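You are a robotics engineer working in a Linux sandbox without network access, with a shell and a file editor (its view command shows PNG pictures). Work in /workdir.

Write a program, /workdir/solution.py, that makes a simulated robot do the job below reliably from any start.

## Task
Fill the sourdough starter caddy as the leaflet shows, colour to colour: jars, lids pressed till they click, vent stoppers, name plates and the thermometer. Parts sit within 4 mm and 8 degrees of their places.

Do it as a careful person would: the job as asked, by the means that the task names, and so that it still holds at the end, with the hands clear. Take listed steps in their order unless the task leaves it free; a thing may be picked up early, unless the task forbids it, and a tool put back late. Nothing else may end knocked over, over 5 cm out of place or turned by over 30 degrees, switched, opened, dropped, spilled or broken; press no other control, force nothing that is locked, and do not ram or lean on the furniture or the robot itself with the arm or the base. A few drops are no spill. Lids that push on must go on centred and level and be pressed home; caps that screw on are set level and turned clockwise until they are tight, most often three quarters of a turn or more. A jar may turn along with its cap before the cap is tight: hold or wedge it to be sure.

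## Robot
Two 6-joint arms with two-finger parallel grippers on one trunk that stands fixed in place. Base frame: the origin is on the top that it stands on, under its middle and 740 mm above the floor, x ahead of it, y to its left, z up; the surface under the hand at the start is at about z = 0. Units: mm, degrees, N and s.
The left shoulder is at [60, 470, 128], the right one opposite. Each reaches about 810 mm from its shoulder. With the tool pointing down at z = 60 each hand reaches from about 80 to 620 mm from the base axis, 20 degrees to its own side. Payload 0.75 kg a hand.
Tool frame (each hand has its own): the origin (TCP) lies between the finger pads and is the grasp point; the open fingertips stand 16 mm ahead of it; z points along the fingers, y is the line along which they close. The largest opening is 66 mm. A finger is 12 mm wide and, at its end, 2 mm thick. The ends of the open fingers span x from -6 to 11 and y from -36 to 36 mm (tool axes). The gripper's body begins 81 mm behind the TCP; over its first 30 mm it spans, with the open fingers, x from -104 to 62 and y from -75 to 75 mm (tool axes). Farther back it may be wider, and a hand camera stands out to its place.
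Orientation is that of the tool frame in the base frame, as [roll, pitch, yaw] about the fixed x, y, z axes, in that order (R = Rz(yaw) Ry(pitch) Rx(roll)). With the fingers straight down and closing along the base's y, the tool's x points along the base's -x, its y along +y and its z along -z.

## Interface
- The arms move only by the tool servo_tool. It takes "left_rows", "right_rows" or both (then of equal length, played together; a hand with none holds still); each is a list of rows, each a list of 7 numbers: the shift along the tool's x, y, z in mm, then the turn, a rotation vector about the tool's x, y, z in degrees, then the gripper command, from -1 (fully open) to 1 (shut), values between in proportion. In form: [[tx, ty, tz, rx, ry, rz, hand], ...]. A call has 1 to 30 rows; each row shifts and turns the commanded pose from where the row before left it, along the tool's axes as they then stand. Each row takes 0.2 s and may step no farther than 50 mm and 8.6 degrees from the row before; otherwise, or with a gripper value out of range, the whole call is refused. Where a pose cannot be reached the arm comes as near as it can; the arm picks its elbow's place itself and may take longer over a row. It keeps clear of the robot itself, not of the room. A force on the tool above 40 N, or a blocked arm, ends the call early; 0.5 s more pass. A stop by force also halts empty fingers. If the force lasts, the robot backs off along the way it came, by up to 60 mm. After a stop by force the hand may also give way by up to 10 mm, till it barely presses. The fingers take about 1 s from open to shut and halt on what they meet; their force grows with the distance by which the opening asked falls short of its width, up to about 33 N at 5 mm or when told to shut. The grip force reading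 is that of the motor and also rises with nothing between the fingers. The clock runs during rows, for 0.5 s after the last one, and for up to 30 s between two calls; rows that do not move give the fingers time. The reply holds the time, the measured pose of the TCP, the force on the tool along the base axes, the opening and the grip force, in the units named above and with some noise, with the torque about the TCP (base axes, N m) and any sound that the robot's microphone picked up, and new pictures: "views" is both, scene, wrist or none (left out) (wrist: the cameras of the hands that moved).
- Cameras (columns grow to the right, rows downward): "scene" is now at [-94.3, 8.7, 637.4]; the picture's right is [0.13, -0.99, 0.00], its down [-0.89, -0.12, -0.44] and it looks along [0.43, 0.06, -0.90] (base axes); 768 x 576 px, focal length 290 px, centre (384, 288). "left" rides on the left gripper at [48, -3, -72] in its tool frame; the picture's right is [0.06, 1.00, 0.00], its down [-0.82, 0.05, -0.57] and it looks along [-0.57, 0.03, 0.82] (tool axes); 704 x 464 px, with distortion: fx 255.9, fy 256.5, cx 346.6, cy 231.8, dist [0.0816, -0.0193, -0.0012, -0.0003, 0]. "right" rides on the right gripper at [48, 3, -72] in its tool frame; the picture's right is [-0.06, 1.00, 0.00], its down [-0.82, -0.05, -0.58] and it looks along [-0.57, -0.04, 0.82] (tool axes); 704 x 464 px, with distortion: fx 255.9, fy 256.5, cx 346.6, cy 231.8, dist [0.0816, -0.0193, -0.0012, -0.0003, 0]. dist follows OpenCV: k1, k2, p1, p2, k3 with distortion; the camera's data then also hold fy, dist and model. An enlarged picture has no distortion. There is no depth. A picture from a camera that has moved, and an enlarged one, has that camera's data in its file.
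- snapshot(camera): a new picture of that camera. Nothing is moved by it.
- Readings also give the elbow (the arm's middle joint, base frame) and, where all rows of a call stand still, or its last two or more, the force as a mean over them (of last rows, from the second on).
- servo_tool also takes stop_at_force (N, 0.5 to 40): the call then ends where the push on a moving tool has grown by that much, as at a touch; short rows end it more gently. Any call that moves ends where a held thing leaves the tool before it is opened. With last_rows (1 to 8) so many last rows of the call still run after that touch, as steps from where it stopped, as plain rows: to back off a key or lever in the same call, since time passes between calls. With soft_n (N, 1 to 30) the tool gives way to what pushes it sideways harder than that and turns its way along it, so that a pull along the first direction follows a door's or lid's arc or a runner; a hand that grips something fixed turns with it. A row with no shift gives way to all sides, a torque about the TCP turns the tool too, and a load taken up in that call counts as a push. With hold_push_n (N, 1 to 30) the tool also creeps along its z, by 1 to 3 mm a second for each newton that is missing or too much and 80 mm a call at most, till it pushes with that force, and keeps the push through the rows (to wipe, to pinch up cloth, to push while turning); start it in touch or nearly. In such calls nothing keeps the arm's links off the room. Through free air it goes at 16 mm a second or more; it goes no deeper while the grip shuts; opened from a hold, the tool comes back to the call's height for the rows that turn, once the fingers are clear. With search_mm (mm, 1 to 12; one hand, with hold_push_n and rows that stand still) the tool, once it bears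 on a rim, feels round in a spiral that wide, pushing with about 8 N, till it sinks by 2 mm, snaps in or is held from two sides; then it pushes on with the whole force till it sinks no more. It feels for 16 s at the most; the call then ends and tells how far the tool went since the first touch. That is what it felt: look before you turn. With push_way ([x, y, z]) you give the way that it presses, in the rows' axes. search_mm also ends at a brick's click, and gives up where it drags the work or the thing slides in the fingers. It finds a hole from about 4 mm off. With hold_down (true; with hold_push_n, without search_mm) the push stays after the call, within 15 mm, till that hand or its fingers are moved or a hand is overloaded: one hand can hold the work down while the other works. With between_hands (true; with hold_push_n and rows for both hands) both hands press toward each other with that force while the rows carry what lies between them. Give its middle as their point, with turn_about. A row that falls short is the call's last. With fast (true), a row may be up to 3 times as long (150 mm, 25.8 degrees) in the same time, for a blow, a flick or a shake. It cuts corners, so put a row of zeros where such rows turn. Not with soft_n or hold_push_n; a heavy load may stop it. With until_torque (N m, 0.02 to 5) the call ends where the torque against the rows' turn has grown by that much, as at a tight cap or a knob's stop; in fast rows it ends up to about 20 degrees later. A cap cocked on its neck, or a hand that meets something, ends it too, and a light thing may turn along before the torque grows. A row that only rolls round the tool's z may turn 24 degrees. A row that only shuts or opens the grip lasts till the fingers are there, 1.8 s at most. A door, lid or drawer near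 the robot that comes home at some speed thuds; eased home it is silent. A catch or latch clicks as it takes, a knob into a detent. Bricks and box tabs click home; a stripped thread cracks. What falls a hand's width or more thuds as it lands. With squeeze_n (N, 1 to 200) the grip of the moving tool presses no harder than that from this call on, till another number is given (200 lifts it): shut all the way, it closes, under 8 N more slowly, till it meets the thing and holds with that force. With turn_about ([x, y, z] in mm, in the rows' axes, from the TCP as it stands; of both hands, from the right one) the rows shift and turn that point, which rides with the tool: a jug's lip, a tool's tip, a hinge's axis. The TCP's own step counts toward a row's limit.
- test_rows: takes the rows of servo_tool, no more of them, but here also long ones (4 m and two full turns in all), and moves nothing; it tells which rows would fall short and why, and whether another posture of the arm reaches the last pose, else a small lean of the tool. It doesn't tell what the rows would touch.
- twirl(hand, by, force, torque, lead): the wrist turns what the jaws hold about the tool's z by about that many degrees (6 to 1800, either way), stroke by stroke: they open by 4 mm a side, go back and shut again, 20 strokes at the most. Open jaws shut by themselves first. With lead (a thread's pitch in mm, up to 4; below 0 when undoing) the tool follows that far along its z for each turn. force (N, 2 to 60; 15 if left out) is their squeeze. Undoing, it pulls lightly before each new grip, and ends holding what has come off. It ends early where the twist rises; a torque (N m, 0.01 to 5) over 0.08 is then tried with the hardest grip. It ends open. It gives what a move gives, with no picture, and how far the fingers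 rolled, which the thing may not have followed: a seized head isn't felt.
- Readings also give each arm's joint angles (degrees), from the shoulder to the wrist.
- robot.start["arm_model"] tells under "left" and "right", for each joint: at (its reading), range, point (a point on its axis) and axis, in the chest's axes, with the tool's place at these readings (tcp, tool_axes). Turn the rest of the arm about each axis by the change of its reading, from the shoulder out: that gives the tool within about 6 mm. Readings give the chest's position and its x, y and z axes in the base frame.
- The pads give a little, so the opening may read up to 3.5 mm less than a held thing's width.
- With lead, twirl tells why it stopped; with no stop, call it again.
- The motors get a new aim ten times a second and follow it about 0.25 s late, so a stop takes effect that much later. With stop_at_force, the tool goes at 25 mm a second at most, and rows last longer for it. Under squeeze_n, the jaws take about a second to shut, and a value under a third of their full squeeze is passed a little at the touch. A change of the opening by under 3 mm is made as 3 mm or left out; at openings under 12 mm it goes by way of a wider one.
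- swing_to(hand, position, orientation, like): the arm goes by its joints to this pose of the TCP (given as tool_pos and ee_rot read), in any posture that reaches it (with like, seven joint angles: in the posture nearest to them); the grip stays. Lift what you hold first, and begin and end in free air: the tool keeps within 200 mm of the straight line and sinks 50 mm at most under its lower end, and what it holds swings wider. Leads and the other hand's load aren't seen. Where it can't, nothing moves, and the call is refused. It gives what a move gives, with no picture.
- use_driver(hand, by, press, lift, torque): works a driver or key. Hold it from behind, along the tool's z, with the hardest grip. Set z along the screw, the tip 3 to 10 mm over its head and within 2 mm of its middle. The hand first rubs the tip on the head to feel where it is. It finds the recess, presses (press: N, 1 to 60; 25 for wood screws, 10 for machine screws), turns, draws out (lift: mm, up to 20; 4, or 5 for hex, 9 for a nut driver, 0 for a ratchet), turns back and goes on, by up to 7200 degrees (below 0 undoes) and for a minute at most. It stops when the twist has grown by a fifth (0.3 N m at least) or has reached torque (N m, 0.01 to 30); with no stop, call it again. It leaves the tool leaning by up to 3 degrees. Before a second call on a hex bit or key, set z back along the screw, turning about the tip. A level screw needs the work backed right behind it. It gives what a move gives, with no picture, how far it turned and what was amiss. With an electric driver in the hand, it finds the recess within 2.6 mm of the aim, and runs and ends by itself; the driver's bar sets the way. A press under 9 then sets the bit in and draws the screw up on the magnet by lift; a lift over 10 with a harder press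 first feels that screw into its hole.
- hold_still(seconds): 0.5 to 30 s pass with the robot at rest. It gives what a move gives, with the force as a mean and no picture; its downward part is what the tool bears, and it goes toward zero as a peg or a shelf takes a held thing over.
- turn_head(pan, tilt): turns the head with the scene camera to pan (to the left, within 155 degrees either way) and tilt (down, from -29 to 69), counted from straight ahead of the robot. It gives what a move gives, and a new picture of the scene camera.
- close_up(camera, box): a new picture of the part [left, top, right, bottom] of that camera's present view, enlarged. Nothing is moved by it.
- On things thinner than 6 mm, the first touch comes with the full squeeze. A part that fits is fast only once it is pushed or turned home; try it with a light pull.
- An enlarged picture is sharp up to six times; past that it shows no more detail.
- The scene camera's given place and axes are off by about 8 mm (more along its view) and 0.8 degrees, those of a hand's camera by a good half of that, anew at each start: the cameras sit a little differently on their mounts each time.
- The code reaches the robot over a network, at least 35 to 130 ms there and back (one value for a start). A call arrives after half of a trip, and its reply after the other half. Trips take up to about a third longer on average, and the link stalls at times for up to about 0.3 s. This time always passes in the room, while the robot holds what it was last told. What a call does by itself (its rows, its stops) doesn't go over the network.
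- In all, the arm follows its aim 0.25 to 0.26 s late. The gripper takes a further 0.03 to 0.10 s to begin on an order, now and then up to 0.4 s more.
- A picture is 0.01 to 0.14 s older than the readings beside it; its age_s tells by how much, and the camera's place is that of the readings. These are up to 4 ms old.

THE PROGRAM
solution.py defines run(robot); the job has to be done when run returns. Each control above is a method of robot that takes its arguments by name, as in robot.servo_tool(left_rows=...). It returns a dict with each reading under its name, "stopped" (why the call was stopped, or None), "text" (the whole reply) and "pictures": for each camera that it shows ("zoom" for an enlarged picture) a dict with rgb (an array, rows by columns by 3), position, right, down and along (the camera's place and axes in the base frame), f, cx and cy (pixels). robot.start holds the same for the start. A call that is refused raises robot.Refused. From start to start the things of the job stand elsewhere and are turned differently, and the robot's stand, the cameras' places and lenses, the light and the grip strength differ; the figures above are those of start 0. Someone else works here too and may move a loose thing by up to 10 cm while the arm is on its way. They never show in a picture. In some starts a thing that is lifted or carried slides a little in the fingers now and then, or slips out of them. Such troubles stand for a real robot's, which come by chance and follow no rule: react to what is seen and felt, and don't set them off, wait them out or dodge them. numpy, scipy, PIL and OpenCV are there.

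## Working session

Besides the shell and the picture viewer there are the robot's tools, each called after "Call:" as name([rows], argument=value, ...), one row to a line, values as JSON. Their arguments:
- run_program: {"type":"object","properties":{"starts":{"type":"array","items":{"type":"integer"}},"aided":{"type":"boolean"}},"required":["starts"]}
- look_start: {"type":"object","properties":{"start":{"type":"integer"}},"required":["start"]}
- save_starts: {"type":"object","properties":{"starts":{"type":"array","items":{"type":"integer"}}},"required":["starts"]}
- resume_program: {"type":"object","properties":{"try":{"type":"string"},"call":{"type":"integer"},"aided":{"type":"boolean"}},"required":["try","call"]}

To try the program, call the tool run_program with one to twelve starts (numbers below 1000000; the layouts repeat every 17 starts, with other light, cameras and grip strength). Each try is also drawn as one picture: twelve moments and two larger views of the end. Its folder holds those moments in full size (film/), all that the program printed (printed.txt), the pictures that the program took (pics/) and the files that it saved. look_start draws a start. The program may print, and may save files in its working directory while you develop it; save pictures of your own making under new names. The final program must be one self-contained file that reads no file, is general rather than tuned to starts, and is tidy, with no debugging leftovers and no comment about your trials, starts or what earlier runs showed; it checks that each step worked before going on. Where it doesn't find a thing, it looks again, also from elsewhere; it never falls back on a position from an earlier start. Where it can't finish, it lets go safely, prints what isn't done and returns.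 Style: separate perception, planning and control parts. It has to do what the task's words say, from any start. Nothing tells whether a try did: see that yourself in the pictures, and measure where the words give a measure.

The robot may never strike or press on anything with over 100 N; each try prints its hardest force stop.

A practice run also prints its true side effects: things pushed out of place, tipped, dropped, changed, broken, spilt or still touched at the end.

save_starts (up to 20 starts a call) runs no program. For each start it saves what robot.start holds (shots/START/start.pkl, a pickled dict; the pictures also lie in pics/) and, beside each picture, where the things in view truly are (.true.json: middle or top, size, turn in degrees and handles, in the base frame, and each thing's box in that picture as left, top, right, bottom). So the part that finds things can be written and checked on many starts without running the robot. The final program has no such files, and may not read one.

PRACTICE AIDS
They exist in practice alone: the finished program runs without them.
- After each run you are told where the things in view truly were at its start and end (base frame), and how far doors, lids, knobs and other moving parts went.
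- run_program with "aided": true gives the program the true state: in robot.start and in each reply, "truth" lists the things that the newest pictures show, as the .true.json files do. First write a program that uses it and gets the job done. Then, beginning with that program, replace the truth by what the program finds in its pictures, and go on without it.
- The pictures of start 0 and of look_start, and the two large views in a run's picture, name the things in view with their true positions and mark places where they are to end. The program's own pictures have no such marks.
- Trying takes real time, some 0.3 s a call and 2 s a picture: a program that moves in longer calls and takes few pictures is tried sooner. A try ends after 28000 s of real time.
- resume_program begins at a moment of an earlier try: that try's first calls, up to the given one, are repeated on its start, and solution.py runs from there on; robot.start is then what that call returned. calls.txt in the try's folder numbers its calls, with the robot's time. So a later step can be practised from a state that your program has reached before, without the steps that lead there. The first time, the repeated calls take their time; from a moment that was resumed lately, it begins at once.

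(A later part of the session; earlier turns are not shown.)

```bash
cd /workdir; cat src/70_hand.py
```

```text
# ======================================================================================
# Control: what a hand does with the parts
# ======================================================================================

class CaddyMoved(Trouble):
    """The caddy is not where it was last seen."""


def surroundings(kind, pose, margin):
    """Points that enclose a part with a margin."""
    return (placed(pose, surface(kind))[:, None] + margin * np.r_[np.eye(3), -np.eye(3)]).reshape(-1, 3)


class Hand:
    # Views of the caddy that bring out the arm's errors: heading, lean, distance, and how far short they aim.
    SIGHTINGS = ((0, 0, 220, 0), (60, 20, 200, 40), (100, 30, 210, 60), (30, -20, 250, 0),
                 (0, 30, 180, 90), (-40, -15, 240, 0), (-100, 30, 210, 60), (-60, 15, 190, 40))
    # Where to try, in the seat's axes, when a part has come down on the rim.
    PECKS = ((0, 0), (0, 0), (0, 1), (0, -1), (1, 0), (-1, 0), (1, 1.7), (-1, -1.7), (-1, 1.7), (1, -1.7))

    def __init__(self, arm, bench):
        self.arm, self.model, self.bench = arm, arm.model, bench
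        self.part = None            # what it holds
        self.held = None            # and that part's pose in the tool frame
        self.goal = None            # the tool pose at which it means to take or put a part
        self.parked = False
        self.balks = 0              # trips in a row that did not get there

    def planner(self, part=None):
        return Planner(self.bench, {self.arm.side: self.model}, part or self.part)

    def note_setback(self):
        if self.goal is not None:
            self.bench.setbacks.append((self.arm.side, self.goal))
        self.goal = None

    def travel(self, joints):
        load = placed(self.held, surface(self.part.kind)) if self.part else None
        waypoints = self.planner().route(self.arm.side, self.arm.joints, joints, self.arm.opening, load)
        self.balks += 1
        if waypoints is None:
            raise Trouble("no way is free")
        self.parked = False
        self.arm.follow(waypoints, 25 if self.part else 38)
        self.balks = 0

    def park(self):
        if not self.parked:
            self.travel(PARKED[self.arm.side])
            self.arm.swing(PARKED[self.arm.side])
            self.parked = True

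    def calibrate_camera(self):
        """Finds its camera's colour cast from the table, and its mount from the fingers."""
        arm, planner = self.arm, self.planner()
        bare = grid(range(100, 600, 10), range(-500, 500, 10), [0])
        bare = bare[gaps(planner.things + self.bench.slabs(), bare) > 20]
        toward = heading(self.bench.caddy[:3, 3] - SHOULDER[arm.side])
        for swing in (0, 25, -25):
            self.travel(self.model.joints(frame(about(Z, toward + swing), SHOULDER[arm.side]) @ frame(about(Y, 180), [280, 0, 80])))
            view = arm.look()
            in_sight = sample(view.cover(planner.things), view.project(bare)) > 5e3
            if in_sight.sum() > 30:
                arm.gains = arm.gains * colour_gains(view, bare[in_sight])
            views = []
            for opening in (30, FULL_OPENING):
                arm.set_grip(opening)
                views.append(replace(arm.look(), pose=self.model.nominal_camera, blinds=[]))
            mount = find_camera_mount(views, self.model.nominal_camera)
            dbg('gains', arm.gains.round(2).tolist(), in_sight.sum())  #dbg
            if mount is not None:
                self.model.camera = mount
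                return
        raise Trouble(f"the {arm.side} camera does not show the fingers")

    def calibrate_arm(self):
        """Finds the arm's errors by looking at the caddy from all sides; tells if that worked."""
        caddy, sightings, misses = self.bench.caddy, [], []
        toward = about(Z, heading(caddy[:3, 3] - SHOULDER[self.arm.side]))
        self.model.errors[:] = 0
        for swing, lean, distance, short in self.SIGHTINGS:
            tool = frame(toward @ about(Z, swing) @ about(Y, 180 + lean))
            tool[:3, 3] = caddy[:3, 3] + 35 * Z - short * toward[:, 0] - placed(tool @ self.model.camera, distance * Z)
            tool[2, 3] = max(tool[2, 3], 140)
            while self.model.joints(tool)[2] < 45:
                tool[:3, 3] -= 5 * toward[:, 0]
            joints = self.model.joints(tool).clip(LOWEST_JOINTS, HIGHEST_JOINTS)
            if self.planner().clearances(self.arm.side, joints[None], FULL_OPENING)[0] < 30:
                continue
            self.travel(joints)
            view = self.arm.look()
            tool = self.model.tool(view.joints)
            fit = find_caddy_roughly_known(view, caddy, tool[:3, 3])
            dbg('cal', view.joints.round(0), fit.support, fit.count, difference(fit.pose, caddy))  #dbg
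            if fit.support > 0.5 and fit.count > 80:
                sightings.append((view.joints, inverse(tool) @ fit.pose, fit.covariance))
                misses = self.model.calibrate(sightings, caddy)
        dbg('errors', self.model.errors, misses)  #dbg
        return sum(miss < 2 for miss in misses) >= 5

    def approach(self, part, tool):
        """Comes over a part and fits a tool pose to how it truly lies; None if a new plan is needed."""
        arm, handling, expected = self.arm, HANDLING[part.kind], part.pose
        self.goal, grip = tool, inverse(expected) @ tool
        arm.set_grip(openings(part.kind)[0])
        self.travel(self.model.joints(lifted(tool, handling.hover)))
        views = [arm.look(surroundings(part.kind, expected, 35))]
        found = find_part_nearby(views[0], self.bench, part)
        show('near', views[0], part, found if found is not None else expected)  #dbg
        if found is None:
            self.bench.doubt(part)
            raise Trouble(f"the {part} is not where it was")
        part.pose = found
        if not close_to(part.pose, expected, 12, 8):
            return None
        arm.move(lifted(part.pose @ grip, handling.hover - 28))
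        views.append(arm.look(surroundings(part.kind, part.pose, 15)))
        fit = refit_part(views, self.bench, part, part.pose, [3, 3, 3, 1, 1, 3])
        dbg('  second look', fit.support, difference(fit.pose, part.pose), true_error(part, fit.pose))  #dbg
        show('second', views[1], part, fit.pose)  #dbg
        if fit.support < 0.55:
            arm.move(lifted(tool, handling.hover))
            return None
        part.pose = fit.pose
        return part.pose @ grip

    def drag(self, part, tool, target):
        """Draws a part along under the shut fingers' ends."""
        arm = self.arm
        arm.set_grip(0)
        arm.settle(shift(12 * Z) @ tool, FINGERTIP, 1, 4)
        arm.lower(shift(-3 * Z) @ tool, FINGERTIP, 9, 5)
        arm.move(shift((target - part.pose)[:3, 3] - 4 * Z) @ arm.tool, pace=4, free=False)
        arm.move(shift(HANDLING[part.kind].hover * Z) @ arm.tool, free=False)
        part.pose = None

    def take(self, part, tool, opening):
        """Picks up a part that it has approached."""
        arm, handling = self.arm, HANDLING[part.kind]
        if opening < openings(part.kind)[0]:
            arm.set_grip(opening)
        arm.settle(lifted(tool, handling.hover - 32), FINGERTIP, (opening - handling.width) / 7.5, 6)
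        arm.move(lifted(tool, 2), pace=8)
        if arm.height_over(tool, FINGERTIP) > 10:
            raise Trouble(f"the fingers met something on their way to the {part}")
        arm.settle(tool, FINGERTIP, 1.2, 1, tries=3)
        before = arm.tool
        arm.set_grip(0)
        dbg('  gripped', arm.opening, arm.reading('finger_force'), arm.lift_force)  #dbg
        if not -4.5 < arm.opening - handling.width < 2.5:
            arm.set_grip(opening)
            raise Trouble(f"the fingers missed the {part}")
        self.part, self.held = part, centred(part.kind, inverse(before) @ part.pose)
        arm.move(shift(14 * Z) @ arm.tool, pace=5, free=False)
        arm.move(lifted(tool, handling.hover), pace=15)

    def has_hold_of(self, part):
        return self.arm.opening > HANDLING[part.kind].width - 8

    def check_hold(self, sunk=False):
        """Looks how the part now sits between the fingers; tells if that could be made out."""
        part = self.part
        if not self.has_hold_of(part):
            raise Trouble(f"the {part} slipped from the fingers")
        view = self.arm.look(surroundings(part.kind, self.arm.tool @ self.held, 8))
        tool = self.model.tool(view.joints)
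        fit = fit_in_hand(view, tool, part, self.held, sunk=sunk)
        dbg('  in hand', fit.support, fit.count, difference(fit.pose, self.held), 'w', self.arm.opening, true_error(part, tool @ fit.pose))  #dbg
        show('held', view, part, tool @ fit.pose)  #dbg
        clear = fit.support > (0.4 if part.kind == "jar" or sunk else 0.55)
        if clear:
            self.held = fit.pose
        return clear

    def tool_for(self, pose):
        """The tool pose, near the present one, that has the held part at a pose."""
        return aligned(self.part.kind, pose, self.arm.tool @ self.held) @ inverse(self.held)

    def bring(self, target):
        """Carries the part over the target, or over a layover if its hold does not allow that."""
        for _ in range(3):
            self.check_hold()
            way = self.planner().way_to_put(self.held, target)
            if way is None:
                raise Trouble(f"the {self.part} cannot be put down as it is held")
            (pose, self.goal), held = way, self.held
            self.travel(self.model.joints(shift(HANDLING[self.part.kind].hover * Z) @ self.goal))
            self.check_hold()
            if close_to(self.held, held, 8, 8):
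                break
        return pose

    def sight(self, seat, wary):
        """Where the hand's own camera sees a seat: by the lid that it lies in, else by the caddy."""
        bench, arm = self.bench, self.arm
        hiding = [solid.at(arm.tool @ self.held) for solid in SHAPES[self.part.kind]]
        if self.part.kind == "stopper":
            lid = min((part for part in bench.parts if part.kind == "lid" and part.place is not None),
                      key=lambda part: length((part.pose - seat)[:3, 3]))
            landmark, outline, view = lid.pose, part_outline(lid), arm.look(surroundings("lid", lid.pose, 12))
        elif self.part.kind == "thermometer":
            landmark, outline, view = bench.caddy, tube_outline, arm.look(placed(bench.caddy, [TUBE_MOUTH]))
        else:
            landmark, outline, view = bench.caddy, caddy_outline, arm.look(BOARD.at(bench.caddy).corners())
            hiding += bench.others(self.part)
        fit = refit([view], outline, landmark, [3, 3, 1.5, 0.3, 0.3, 0.7], hiding)
        seen = fit.pose @ inverse(landmark) @ seat
        dbg('  caddy', fit.support, fit.count, difference(seen, seat))  #dbg
        show('caddy', view, outline, fit.pose)  #dbg
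        clear, near = fit.count > 8, close_to(seen, seat, 7, 3)
        if wary and (fit.refuted or (clear and not near)):
            raise CaddyMoved("the caddy is not where it was")
        return replace(fit, pose=seen) if clear and near else Fit(seat, 0, 0)

    def is_seated(self, seat, slack):
        """Whether the held part has gone in; the thermometer must also fill the tube's dark hole."""
        kind, reached = self.part.kind, self.arm.tool @ self.held
        dbg('  height', difference(reached, aligned(kind, seat, reached)))  #dbg
        if (reached - seat)[2, 3] > slack:
            return False
        if kind != "thermometer":
            return close_to(reached, aligned(kind, seat, reached), 8, 10)
        view = self.arm.look(placed(self.bench.caddy, [TUBE_MOUTH]))
        hole = refit([view], tube_outline, self.bench.caddy, [3, 3, 0.5, 0.1, 0.1, 0.1])
        dbg('  hole', hole.support, hole.count)  #dbg
        show('hole', view, tube_outline, hole.pose)  #dbg
        return hole.support < 0.75

    def insert(self, seat, wary=True):
        """Puts the held part into a seat, and gives the seat as it was seen; if wary, only one seen well."""
        arm, kind = self.arm, self.part.kind
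        handling, heard = HANDLING[kind], arm.link.clicks
        first = self.sight(seat, wary)
        arm.move(shift((handling.travel + 12) * Z) @ self.tool_for(first.pose))
        for attempt, peck in enumerate(self.PECKS):
            if not self.check_hold() and kind == "thermometer":
                arm.move(shift([*peck, 3]) @ arm.tool)
                continue
            closer = self.sight(seat, wary)     # from here the fingers may hide too much
            agrees = closer.count and close_to(closer.pose, first.pose, 2.5, 3)
            seen = closer.pose if agrees or closer.count > 0.6 * first.count else first.pose
            tool, tip = self.tool_for(seen @ shift([*peck, 0])), placed(self.held, SHAPES[kind][0].low * Z)
            arm.thread(shift(handling.travel * Z) @ tool, tip)
            arm.lower(tool, tip, handling.touch, 5)
            self.check_hold(sunk=True)
            if arm.link.clicks > heard or self.is_seated(seen, min(handling.slack + attempt, handling.travel - 4)):
                return seen
            arm.move(shift((handling.travel + 12) * Z) @ tool, pace=8, free=False)
        raise Trouble(f"the {self.part} does not go in")

    def set_down(self, pose):
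        """Lowers the held part on to something flat and leaves it there."""
        arm, tool, middle = self.arm, self.tool_for(pose), self.held[:3, 3]
        arm.move(shift(12 * Z) @ tool)
        arm.settle(shift(8 * Z) @ tool, middle, 3, 4, tries=2)
        arm.lower(tool, middle, 7, 12)
        self.let_go(pose)

    def set_down_by_touch(self):
        """Lowers what the fingers hold, however they hold it, on to a free spot and leaves it there."""
        tool = self.planner().spare_stance()
        self.travel(self.model.joints(shift(130 * Z) @ tool))
        self.arm.lower(tool, FINGERTIP, 7, 0)
        self.arm.set_grip(FULL_OPENING)
        self.part.pose = self.part = None
        self.arm.move(shift(130 * Z) @ tool)

    def let_go(self, pose):
        """Opens the fingers and rises from a part that rests at a pose."""
        part, tool = self.part, self.arm.tool
        part.pose, self.part, self.goal = aligned(part.kind, pose, tool @ self.held), None, None
        self.arm.set_grip(openings(part.kind)[1])
        self.arm.move(lifted(tool, HANDLING[part.kind].hover - 15))

    def withdraw(self):
        """After trouble: rises, and puts down what it still holds."""
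        arm, part = self.arm, self.part
        with contextlib.suppress(Trouble):
            arm.follow([self.planner().raised(arm.side, arm.joints, min(arm.tool[2, 3] + 45, 230))], 12, free=False)
        if self.balks > 1 and arm.tool[2, 3] > 210:
            arm.swing(PARKED[arm.side])
        if not part:
            return
        arm.set_grip(0)
        if self.has_hold_of(part) and self.planner().way_to_put(self.held, None):
            self.set_down(self.bring(None))
        elif arm.opening > 1:
            self.set_down_by_touch()
        else:
            part.pose = self.part = None

    def inspect(self, part, seat):
        """The pose of a part that was just put into a seat; None if it is not there."""
        view = self.arm.look(surroundings(part.kind, seat, 20))
        seat = aligned(part.kind, seat, part.pose)
        fit = refit_part([view], self.bench, part, seat, [1.5, 1.5, 2, 3, 3, 1])
        dbg('  inspect', fit.support, fit.count, difference(fit.pose, seat), true_error(part, seat))  #dbg
        show('done', view, part, fit.pose)  #dbg
        return fit.pose if fit.support > 0.45 and solidity(view, part, fit.pose) > 0.7 else None

    def press_home(self, seat):
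        """Presses on a lid with the fingertips, on either side of its vent."""
        arm = self.arm
        tool = frame(arm.tool[:3, :3], placed(seat, SHAPES["lid"][0].high * Z)) @ shift(-FINGERTIP)
        arm.set_grip(30)
        arm.settle(shift(16 * Z) @ tool, FINGERTIP, 1, 3)
        arm.lower(tool, FINGERTIP, 8, 8)
        arm.press_till_click(FINGERTIP)
        arm.move(shift(35 * Z) @ tool, free=False)
        arm.set_grip(FULL_OPENING)
```

```bash
cd /workdir; cat src/80_job.py; cat dev/hooks.py; cat dev/none.py
```

```text
# ======================================================================================
# The job
# ======================================================================================

class Job:
    ATTEMPTS = 12       # for each part

    def __init__(self, robot):
        self.link = Link(robot)
        self.head = Head(self.link)
        self.bench = Bench()
        self.hands = {side: Hand(Arm(self.link, side), self.bench) for side in SHOULDER}
        self.attempts = {part: 0 for part in self.bench.parts}

    def park(self, but=None):
        for hand in self.hands.values():
            if hand is not but:
                hand.park()

    def find_furniture(self, view):
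        """Finds the table and the boards, and levels the scene camera by them."""
        mats = find_mats(view, find_table(view))
        change = levelling(view, mats)
        self.head.mount = self.head.mount @ inverse(view.pose) @ change @ view.pose
        view.pose = change @ view.pose
        self.bench.table = find_table(view)
        self.bench.mats = [levelled(change @ mat.pose) for mat in mats]
        self.bench.caddy = levelled(find_caddy(view, self.bench.table).pose)

    def prepare(self):
        bench = self.bench
        for side, hand in self.hands.items():
            hand.arm.swing(PARKED[side])
            hand.parked = True
        view = self.head.look()
        self.find_furniture(view)
        anchor(bench)  #dbg
        for other in itertools.chain([view], map(self.head.look, (20, -20))):
            bench.leaflet = find_leaflet(other, bench.table).pose
            bench.colour_order = read_colour_order(other, bench.leaflet)
            if bench.colour_order:
                break
        else:
            raise Trouble("the leaflet cannot be read")
        find_parts(view, bench)
        report(bench)  #dbg
        for hand in self.hands.values():
            hand.calibrate_camera()
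            for _ in range(3):
                caddy, fitted = bench.caddy, hand.calibrate_arm()
                self.survey()
                if fitted and bench.caddy is caddy:
                    break
            else:
                raise Trouble(f"the {hand.arm.side} arm cannot be calibrated")

    def survey(self):
        """Brings the bench up to date with a view from the head."""
        self.park()
        bench, view = self.bench, self.head.look()
        in_hand = [hand.part for hand in self.hands.values()]
        fit = refit([view.around(bench.caddy[:3, 3], 200)], caddy_outline, bench.caddy, [3, 3, 0.1, 0.01, 0.01, 2], bench.others())
        dbg('survey caddy', fit.support, fit.count, difference(fit.pose, bench.caddy))  #dbg
        if fit.support < 0.5 or not close_to(fit.pose, bench.caddy, 2.5, 1):
            bench.move_caddy(levelled(find_caddy(view, bench.table).pose))
        capped = [("jar", part.place) for part in bench.parts if part.kind == "lid" and part.place is not None]
        known = {part: part.pose for part in bench.parts
                 if part.pose is not None and part not in in_hand and (part.kind, part.place) not in capped}
        marks = {part: refit_part([view.around(pose[:3, 3], 90)], bench, part, pose, [3, 3, 1, 2, 2, 3]) for part, pose in known.items()}
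        dbg('survey', ' '.join('%s%s %.2f/%.0f' % (part.kind[0], (part.colour or '')[:1], fit.support, fit.count) for part, fit in marks.items()))  #dbg
        for part, fit in marks.items():
            if fit.refuted or (fit.support < 0.5 and part.place is None):
                part.pose = None
        find_parts(view, bench)
        for part, pose in known.items():
            if part.place is not None and part.pose is not None and close_to(aligned(part.kind, part.pose, pose), pose, 10, 12):
                part.pose = pose
            elif part.pose is not pose:
                part.place = None
        report(bench)  #dbg

    def search(self, part):
        """Looks for a part with the head turned either way, then with the hands' cameras."""
        self.survey()
        for pan in (25, -25):
            if part.pose is None:
                find_parts(self.head.look(pan), self.bench)
        for hand, (bearing, reach) in itertools.product(self.hands.values(), ((0, 380), (30, 420), (60, 340))):
            if part.pose is None:
                shoulder = SHOULDER[hand.arm.side]
                self.park(but=hand)
                hand.travel(hand.model.joints(frame(about(Z, -np.sign(shoulder[1]) * bearing), shoulder) @ frame(about(Y, 195), [reach, 0, 80])))
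                hand.arm.set_grip(FULL_OPENING)
                find_parts(hand.arm.look(), self.bench)

    def open_places(self, part):
        """The places that are ready for a part."""
        if part.kind == "thermometer":
            return [0]
        bench = self.bench
        return [place for place, colour in enumerate(bench.colour_order) if part.colour in (colour, None)
                and bench.is_ready(part.kind, place) and not bench.is_filled(part.kind, place)]

    def next_task(self):
        """A part and its place; within a step the farthest to go comes first, a troublesome one last."""
        def urgency(task):
            part, place = task
            apart = 0 if part.pose is None else length((self.bench.seat(part.kind, place) - part.pose)[:2, 3])
            begun = self.attempts[part] % 4 > 0 or self.bench.is_on_caddy(part.pose)
            return -STEPS.index(part.kind), -(self.attempts[part] // 4), begun, apart

        return max(((part, place) for part in self.bench.parts if part.place is None and self.attempts[part] < self.ATTEMPTS
                    for place in self.open_places(part)), key=urgency, default=None)

    def carry(self, part, place):
        """Brings a part to its place, or one leg nearer to it."""
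        bench = self.bench
        if part.pose is None:
            self.search(part)
        if part.pose is None:
            self.attempts[part] += 3
            raise Trouble(f"the {part} is nowhere to be seen")
        models, seat = {side: hand.model for side, hand in self.hands.items()}, bench.seat(part.kind, place)
        roomy, tight = Planner(bench, models, part), Planner(bench, models, part, margin=0)
        move = roomy.next_move(seat) or tight.next_move(seat) or tight.drag_move()
        if move is None:
            self.attempts[part] += 1
            bench.doubt(part)
            raise Trouble(f"the {part} cannot be reached")
        hand = self.hands[move.side]
        self.park(but=hand)
        tool = hand.approach(part, move.take)
        if tool is not None and move.opening == 0:
            hand.drag(part, tool, move.target)
        elif tool is not None:
            hand.take(part, tool, move.opening)
            self.deliver(hand, move.target, place)
        hand.note_setback()

    def deliver(self, hand, target, place):
        bench, part, heard = self.bench, hand.part, self.link.clicks
        confirmed = None
        for _ in range(4):
            pose = hand.bring(target)
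            if not bench.is_on_caddy(pose):
                hand.set_down(pose)
                return
            try:
                seat = hand.insert(pose, wary=bench.caddy is not confirmed)
                break
            except CaddyMoved:
                confirmed = bench.caddy
                self.survey()
                target = bench.caddy @ inverse(confirmed) @ pose if bench.is_ready(part.kind, place) else None
        else:
            raise Trouble("the caddy cannot be made out")
        if part.kind == "lid" and self.link.clicks == heard:
            hand.arm.press_till_click(hand.held[:3, 3])
        hand.let_go(pose)
        if close_to(pose, bench.seat(part.kind, place), 1, 1):
            if part.kind == "lid" and self.link.clicks == heard:
                hand.press_home(seat)
            found = hand.inspect(part, seat)
            if found is None:
                part.place = place
                self.survey()
            elif self.link.clicks > heard or (part.kind != "lid" and close_to(found, aligned(part.kind, seat, found), 6, 7)):
                part.place = place
            else:
                part.pose = found

    def recover(self):
        """Frees the hands, gently, and sees what has changed."""
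        for hand in self.hands.values():
            hand.note_setback()
            if hand.part or not hand.parked:
                hand.withdraw()
        self.survey()

    def advance(self, part, place):
        """Does one task, with a look at the whole bench if it ends a step."""
        self.carry(part, place)
        following = self.next_task()
        if not following or following[0].kind != part.kind:
            self.survey()

    def do(self):
        ready = succeeds(self.prepare, "getting ready", 3)
        while ready and (task := self.next_task()):
            self.attempts[task[0]] += 1
            if skip(task[0]) or practise(self, *task): continue  #dbg
            dbg('TASK', *task)  #dbg
            if not succeeds(functools.partial(self.advance, *task), f"placing the {task[0]}"):
                ready = succeeds(self.recover, "backing off", 6)
        for hand in self.hands.values():
            if hand.part:
                succeeds(hand.set_down_by_touch, "letting go", 2)
            succeeds(hand.park, "clearing the hands", 2)

    def unfinished(self):
        return [str(part) for part in self.bench.parts if part.place is None]


def succeeds(action, name, tries=1):
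    """Tries an action; a picture that upsets the fitting counts as trouble, too."""
    for _ in range(tries):
        try:
            action()
            return True
        except (Trouble, ValueError, IndexError, cv2.error) as trouble:
            print(f"While {name}: {trouble}")
            dbg('TROUBLE', trouble, '' if isinstance(trouble, Trouble) else __import__('traceback').format_exc())  #dbg
    return False


def run(robot):
    robot = Spy(robot)  #dbg
    job = Job(robot)
    job.do()
    print("Not done: " + ", ".join(job.unfinished()) if job.unfinished() else "The caddy is filled.")

# ---------------------------------------------------------------- development hooks
import sys, os, time, pickle, json, glob
np.set_printoptions(precision=1, suppress=True, linewidth=200)
_LOG=[None]; _CLOCK=[0,0]
def dbg(*a):
    s=' '.join('%.2f'%x if isinstance(x,(float,np.floating)) else str(x) for x in a)
    if _LOG[0]: _LOG[0].write('%d t%.0f %s\n'%(_CLOCK[1],_CLOCK[0],s))
    elif os.environ.get('V'): print(s)
class Spy:
    def __init__(s,robot):
        s._r=robot; s.start=robot.start; s.Refused=robot.Refused; _LOG[0]=open('log.txt','w',buffering=1); s._f=open('log.pkl','wb'); s._put('start',{},robot.start); s.truth=robot.start.get('truth'); _SPY[0]=s; s.seen={}
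    def _put(s,name,kw,r):
        q=dict(r); q['pictures']={c:{k:v for k,v in p.items() if k!='rgb'} for c,p in r.get('pictures',{}).items()}
        pickle.dump((name,kw,q),s._f); s._f.flush()
    def __getattr__(s,name):
        def f(**kw):
            r=getattr(s._r,name)(**kw); _CLOCK[1]+=1; _CLOCK[0]=r.get('clock',_CLOCK[0]); s._put(name,kw,r)
            if r.get('truth'): s.truth=r['truth']; s.seen=dict(enumerate(s.truth))
            return r
        return f
def loadlog(run):
    f=open(run+'/log.pkl','rb'); o=[]
    while True:
        try: o.append(pickle.load(f))
        except Exception: return o
def loadpic(f):
    j=json.load(open(f[:-4]+'.json')); im=cv2.imread(f)[...,::-1].copy()
    if 'dist' in j:
        K=np.array([[j['f'],0,j['cx']-.5],[0,j['fy'],j['cy']-.5],[0,0,1]]); K2=K.copy(); K2[0,0]=K2[1,1]=j['f']=j['f']*1.1
        im=cv2.undistort(im,K,np.array(j['dist'],float),None,K2)
    j['rgb']=im; return j
def overlay(view,pose,outline,im=None,col=(255,0,255),k=1):
    if im is None: im=cv2.resize(np.ascontiguousarray(np.clip(view.rgb,0,255).astype(np.uint8)[...,::-1]),None,fx=k,fy=k)
    for e in outline(view,pose):
        for u in view.project(placed(pose,e.points)):
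            cv2.circle(im,tuple(int(x) for x in np.clip(((u+.5)*k-.5)*4,-9999,9999).round()),3,col,-1,cv2.LINE_8,2)
    return im

_SPY=[None]; _W=[None]
def kind_colour(nm):
    kind=[k for k in ('lid','stopper','plate','thermometer','jar','caddy') if k in nm]; col=dict(rye='red',wheat='yellow',spelt='green',barley='blue').get(nm.split()[0],nm.split()[0])
    return (kind[0] if kind else nm),(col if col in COLOURS else None)
def anchor(bench):
    t=[t for t in (_SPY[0].start.get('truth') or []) if 'caddy' in t['name']] if _SPY[0] else []
    if t: _W[0]=frame(about(Z,t[0]['yaw']),np.r_[t[0]['centre'][:2],0])@inverse(bench.caddy); dbg('anchor',difference(_W[0]@bench.caddy,bench.caddy))
def true_error(part,pose):
    if _W[0] is None: return ''
    p=placed(_W[0],pose[:3,3]); c=[t for t in _SPY[0].seen.values() if kind_colour(t['name'])==(part.kind,part.colour)]
    if not c: return 'T?'
    t=min(c,key=lambda t:length(p-t['centre'])); return 'T%s tilt %.0f/%.0f'%(p-t['centre'],angle_between(pose[:3,2],Z),t['tilt'])
def report(bench):
    dbg('bench',' '.join('%s%s%s'%(p.kind[0],(p.colour or '')[:1],'=%d'%p.place if p.place is not None else '?' if p.pose is None else '(%.0f,%.0f,%.0f/%.0f)'%(*p.pose[:3,3],angle_between(p.pose[:3,2],Z))) for p in bench.parts))
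def show(tag,view,what,pose):
    if not _LOG[0]: return
    os.makedirs('o',exist_ok=True); n='o/%04d_%s'%(_CLOCK[1],tag)
    cv2.imwrite(n+'.jpg',overlay(view,pose,part_outline(what) if isinstance(what,Part) else what))
    f=sys._getframe(1).f_locals.get('self'); pickle.dump((replace(view,rgb=cv2.imencode('.png',view.rgb,[cv2.IMWRITE_PNG_COMPRESSION,1])[1]).__dict__,(what.kind,what.colour,what.place) if isinstance(what,Part) else None,pose,bench_state(f.bench),getattr(f,'held',None),f.model.tool(view.joints) if view.joints is not None else None),open(n+'.pkl','wb'))
def bench_state(b): return dict(table=b.table.__dict__,caddy=b.caddy,leaflet=b.leaflet,mats=b.mats,colour_order=b.colour_order,parts=[dict(p.__dict__) for p in b.parts])
def bench_from(d):
    b=Bench(); b.__dict__.update(d); b.table=Solid(**d['table']); b.parts=[Part(**p) for p in d['parts']]; return b
def loadshow(f):
    v,w,pose,b,held,tool=pickle.load(open(f,'rb')); v=View(**v); v.rgb=cv2.imdecode(v.rgb,1); b=bench_from(b)
    c=[p for p in b.parts if w and (p.kind,p.colour)==w[:2]]
    return v,(min(c,key=lambda p:0 if p.pose is None else length((p.pose-pose)[:3,3])) if c else None),pose,b,held,tool

def start_no():
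    import re; m=re.search(r'start(\d+)',os.getcwd()); return int(m[1]) if m else 0
def variant(): return start_no()%2
def skip(part): return start_no()>=900000 and part.kind!='thermometer'

_DONE=set()
def practise(job,part,place):
    """Practice only: gently lays a part down in an awkward pose and forgets where it is."""
    n=start_no(); kinds={80:['plate'],81:['lid'],82:['stopper'],83:['jar','thermometer']}.get(n//10000,[])
    if part.kind not in kinds or part in _DONE or part.pose is None: return False
    _DONE.add(part); b=job.bench; kind=part.kind; rng=np.random.default_rng(n+len(_DONE)); k=len(_DONE); M={s:h.model for s,h in job.hands.items()}
    def go():
        for _ in range(12):
            for _ in range(3000):
                a,z=part.pose[:3,3],b.seat(kind,place)[:3,3]; s=a+(z-a)*rng.random()+rng.normal(0,35,3); s[2]=0
                tilt={'plate':rng.choice([90,-90]),'lid':[180,90,180,0][k%4],'stopper':90,'jar':90,'thermometer':82}[kind]; R=about(Z,rng.random()*360)@about(X,tilt)
                if kind=='stopper' and k==2: s=z+17*R[:,0]-4*R[:,2]
                P=frame(R,s); P[2,3]-=hovering(b,kind,P); pts=placed(P,surface(kind)); pl=Planner(b,M,part); g=gaps(pl.things,pts).min(); fl=b.floor(pts)
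                if kind=='stopper' and k==2: break
                if g>3 and (fl.max()==24)==(kind=='stopper' and k==3) and np.ptp(fl)==(10 if kind=='plate' and k==2 else 0): break
            P[2,3]+=7.5*(kind=='plate'); m=pl.next_move(P)
            if m: break
        else: return
        dbg('PRACTISE',part,P[:3,3],P[:3,2],P[:3,1])
        for _ in range(5):
            m=Planner(b,M,part).next_move(P); h=job.hands[m.side]; job.park(but=h); t=h.approach(part,m.take)
            if t is None: continue
            h.take(part,t,m.opening); p=h.bring(m.target)
            if b.is_on_caddy(p) and p is not P: h.insert(p); h.let_go(p)
            else: h.set_down(p)
            if p is P: break
    if not succeeds(go,'practising'): succeeds(job.recover,'backing off',3)
    part.pose=None; job.attempts[part]=1; dbg('PRACTISED'); return True
```

```bash
sleep 400; cat /tmp/f4.txt | tail -40; echo; tail -40 /tmp/s2.txt; pgrep -a python
```

```text
Traceback (most recent call last):
  File "/workdir/dev/f4.py", line 6, in <module>
    spot=placed(p.pose,part_outline(p)(v,p.pose)[0].points.mean(0)); fit=fit_loose_part(v,b,p,spot,[p.pose]); t=angle_between(fit.pose[:3,2],Z); M.append(mark_of(fit))
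                       ~~~~~~~~~~~~~~~^^^^^^^^^^
  File "/workdir/dev/sol.py", line 845, in outline
    groups = [edges.only(edges.points[:, 2] > lowest) for edges in whole(view, pose, part.colour)]
                                                                   ~~~~~^^^^^^^^^^^^^^^^^^^^^^^^^
  File "/workdir/dev/sol.py", line 821, in stopper_outline
    plug_in_shade = pose[2, 2] > 0.7
                    ~~~~^^^^^^
TypeError: 'NoneType' object is not subscriptable

0 19.1s True med 1.9 []
1 16.8s True med 1.9 []
2 17.2s True med 3.4 []
3 19.0s True med 1.5 []
4 17.6s True med 2.3 [] stopper [  9. -13.  -4.] 0+85;
5 16.3s True med 4.1 [] yellow jar [ 3.  9. -0.] 0+1;
6 16.1s True med 2.5 []
7 16.5s True med 3.1 []
8 14.3s True med 2.5 []
9 15.0s True med 3.9 [] red jar [1. 9. 0.] 14+0;
10 15.1s True med 3.1 []
11 15.0s True med 2.4 [] yellow jar [2. 9. 1.] 90-1;
12 15.1s True med 2.3 []
13 16.1s True med 1.1 []
14 14.5s True med 2.3 [] stopper [ 5. -4. -4.] 0+85;
15 15.9s True med 3.3 []
16 14.7s True med 2.5 []
```

```bash
cd /workdir; for f in src/*.py; do grep -v '#dbg' $f | awk -v f=$f 'length>120{print f": "length": "$0}'; done; python3 -c "import pyflakes" ; python3 -c "import pycodestyle"; cat dev/ed.py; cat dev/f4.py
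```

```text
src/12_robot.py: 121: KEEP_OUT += [drum(radius, 0, height, x, y) for x, y, _ in SHOULDER.values() for radius, height in ((115, 92), (65, 160))]
src/14_things.py: 121:     "jar": orientations(0, 1) + orientations(15, 6) + orientations(90, 20) + orientations(50, 12) + orientations(180, 1),
src/14_things.py: 128:         walls = [box(100, 2000, 0, 1000, table.a + 95)] + [box(2000, 100, 0, 1000, 0, way * (table.b + 250)) for way in (1, -1)]
src/14_things.py: 124:         holders = [self.mats[0] @ holder.pose @ frame(about(Z, -90), 28 * Z) for holder in PLATE_HOLDERS if kind == "plate"]
src/20_vision.py: 140:                 layers = [likeness(view.rgb, cue) for cue in edges.cue.split(" or ")] if edges.cue else cv2.split(view.rgb / np.float32(40))
src/20_vision.py: 121:     if view.scale(pose[:3, 3]) > 2.5 and angle_between(view.pose[:3, 3] - placed(pose, DIAL.high * Z), pose[:3, 2]) < 70:
src/30_find.py: 126:     fits = [fit_slab(view, mat_outline, [pose], [40, 40, 40, 3, 3, 10]) for _, pose in find_slabs(view, table, MAT, "mat", 2)]
src/30_find.py: 126:         return mark_of(fit) - 0.6 * leftover(view, part, fit.pose) + 0.3 * can_rest(bench, part, fit.pose) + 0.08 * as_guessed
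src/30_find.py: 126:         return max((fit_pose([view], outline, start, [10, 10, 1.5, 2, 2, 8], spans, others) for start in starts), key=mark_of)
src/30_find.py: 137:     fit = best_fit(seek(view, outline, poses, grid(range(-21, 22, 3), range(-14, 15), [0]) @ axes.T, max(1.7, 0.8 * scale), others)[:10])
src/30_find.py: 129:             if takers and is_convincing(fit, kind) and all((solid.distance(core) < 0).mean() < 0.15 for solid in bench.others()):
src/30_find.py: 128:     return fit_pose(views, outline, start, spread, np.maximum(np.array([2.5, 1.5, 1, 0.6, 0.4]) * scale, 2), solids, axes, pose)
src/30_find.py: 124:     upright, level = (slope / (slope + 1.5) for slope in ((across - down - 0.4).clip(0), (down - 0.3 * across - 1).clip(0)))
src/30_find.py: 121:         seen = length(np.gradient(middle, axis=1)) * view.shows(points, 3) * (sample(cover, middle) > view.depth(points))
src/30_find.py: 125:         fits = [fit_pose([view], outline, start, [3, 0.3, 3, 0.7, 8, 0.7], spans, (), axes, tool @ held) for start in starts]
src/40_plan.py: 129: GRIP_ANGLES = sorted({way * angle for way in (1, -1) for angle in (0, 8, 16, 24, 32, 40, 48, 56, 64, 72, 80, 90, 105, 120, 135)})
src/40_plan.py: 125:         room = gaps(self.things + KEEP_OUT, spots + 12 * Z, 110) * (np.ptp(floors, axis=1) == 0) * (spots[:, 2] < BOARD.high)
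src/40_plan.py: 122:         return np.array([posture_cost(model, tools, HANDLING[self.part.kind].hover) + leaning + self.wariness(side, tools)
src/40_plan.py: 127:         best = (np.inf,) if target is None else best_at(target, blindness(kind, held) if self.bench.is_on_caddy(target) else 0)
src/60_control.py: 122:         rows, columns = np.array(self.link.call("turn_head", pan=pan, tilt=60)["pictures"]["scene"]["rgb"].shape[:2]) // 3
src/60_control.py: 125:         view.rgb = cv2.transform(view.rgb, np.diag(colour_gains(view, grid(range(100, 600, 10), range(-500, 500, 10), [0]))))
src/60_control.py: 121:             middle, share = (pixels.min(0) + pixels.max(0)) / 2, np.clip((np.ptp(pixels, axis=0) / size).max(), 0.3, 0.9)
src/60_control.py: 133:         return View(cv2.transform(picture["rgb"], np.diag(self.gains)), picture["f"], np.array([picture["cx"], picture["cy"]]) - 0.5,
src/70_hand.py: 132:             self.travel(self.model.joints(frame(about(Z, toward + swing), SHOULDER[arm.side]) @ frame(about(Y, 180), [280, 0, 80])))
src/80_job.py: 131:         fit = refit([view.around(bench.caddy[:3, 3], 200)], caddy_outline, bench.caddy, [3, 3, 0.1, 0.01, 0.01, 2], bench.others())
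src/80_job.py: 137:         marks = {part: refit_part([view.around(pose[:3, 3], 90)], bench, part, pose, [3, 3, 1, 2, 2, 3]) for part, pose in known.items()}
src/80_job.py: 128:             if part.place is not None and part.pose is not None and close_to(aligned(part.kind, part.pose, pose), pose, 10, 12):
src/80_job.py: 145:                 hand.travel(hand.model.joints(frame(about(Z, -np.sign(shoulder[1]) * bearing), shoulder) @ frame(about(Y, 195), [reach, 0, 80])))
src/80_job.py: 124:         return max(((part, place) for part in self.bench.parts if part.place is None and self.attempts[part] < self.ATTEMPTS
src/80_job.py: 125:             elif self.link.clicks > heard or (part.kind != "lid" and close_to(found, aligned(part.kind, seat, found), 6, 7)):
def edit(f,*pairs):
    f='/workdir/src/'+f if not f.startswith('/') else f
    s=open(f).read()
    for p in pairs:
        if len(p)==3:
            a,z,b=p; assert s.count(a)==1,(f,a,s.count(a)); i=s.index(a); j=s.index(z,i) if z else len(s); s=s[:i]+b+s[j:]
        else:
            a,b=p; assert s.count(a)==1,(f,a,s.count(a)); s=s.replace(a,b)
    open(f,'w').write(s)
from sol import *
n=0; M=[]
for f,kind,T,tilt in pickle.load(open('near.pkl','rb')):
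    if kind not in sys.argv[1:] or '148' in f: continue
    v,p,pose,b,held,tool=loadshow(f); n+=1
    spot=placed(p.pose,part_outline(p)(v,p.pose)[0].points.mean(0)); fit=fit_loose_part(v,b,p,spot,[p.pose]); t=angle_between(fit.pose[:3,2],Z); M.append(mark_of(fit))
    if abs(t-tilt)>5 or length(fit.pose[:3,3]-T)>9 or mark_of(fit)<.7: print(f[8:-9],kind,'%.2f'%mark_of(fit),fit.pose[:3,3]-T,'%.0f/%.0f'%(t,tilt))
print(n,np.percentile(M,[2,10,50])*100)Traceback (most recent call last):
  File "<string>", line 1, in <module>
    import pyflakes
ModuleNotFoundError: No module named 'pyflakes'
Traceback (most recent call last):
  File "<string>", line 1, in <module>
    import pycodestyle
ModuleNotFoundError: No module named 'pycodestyle'
```

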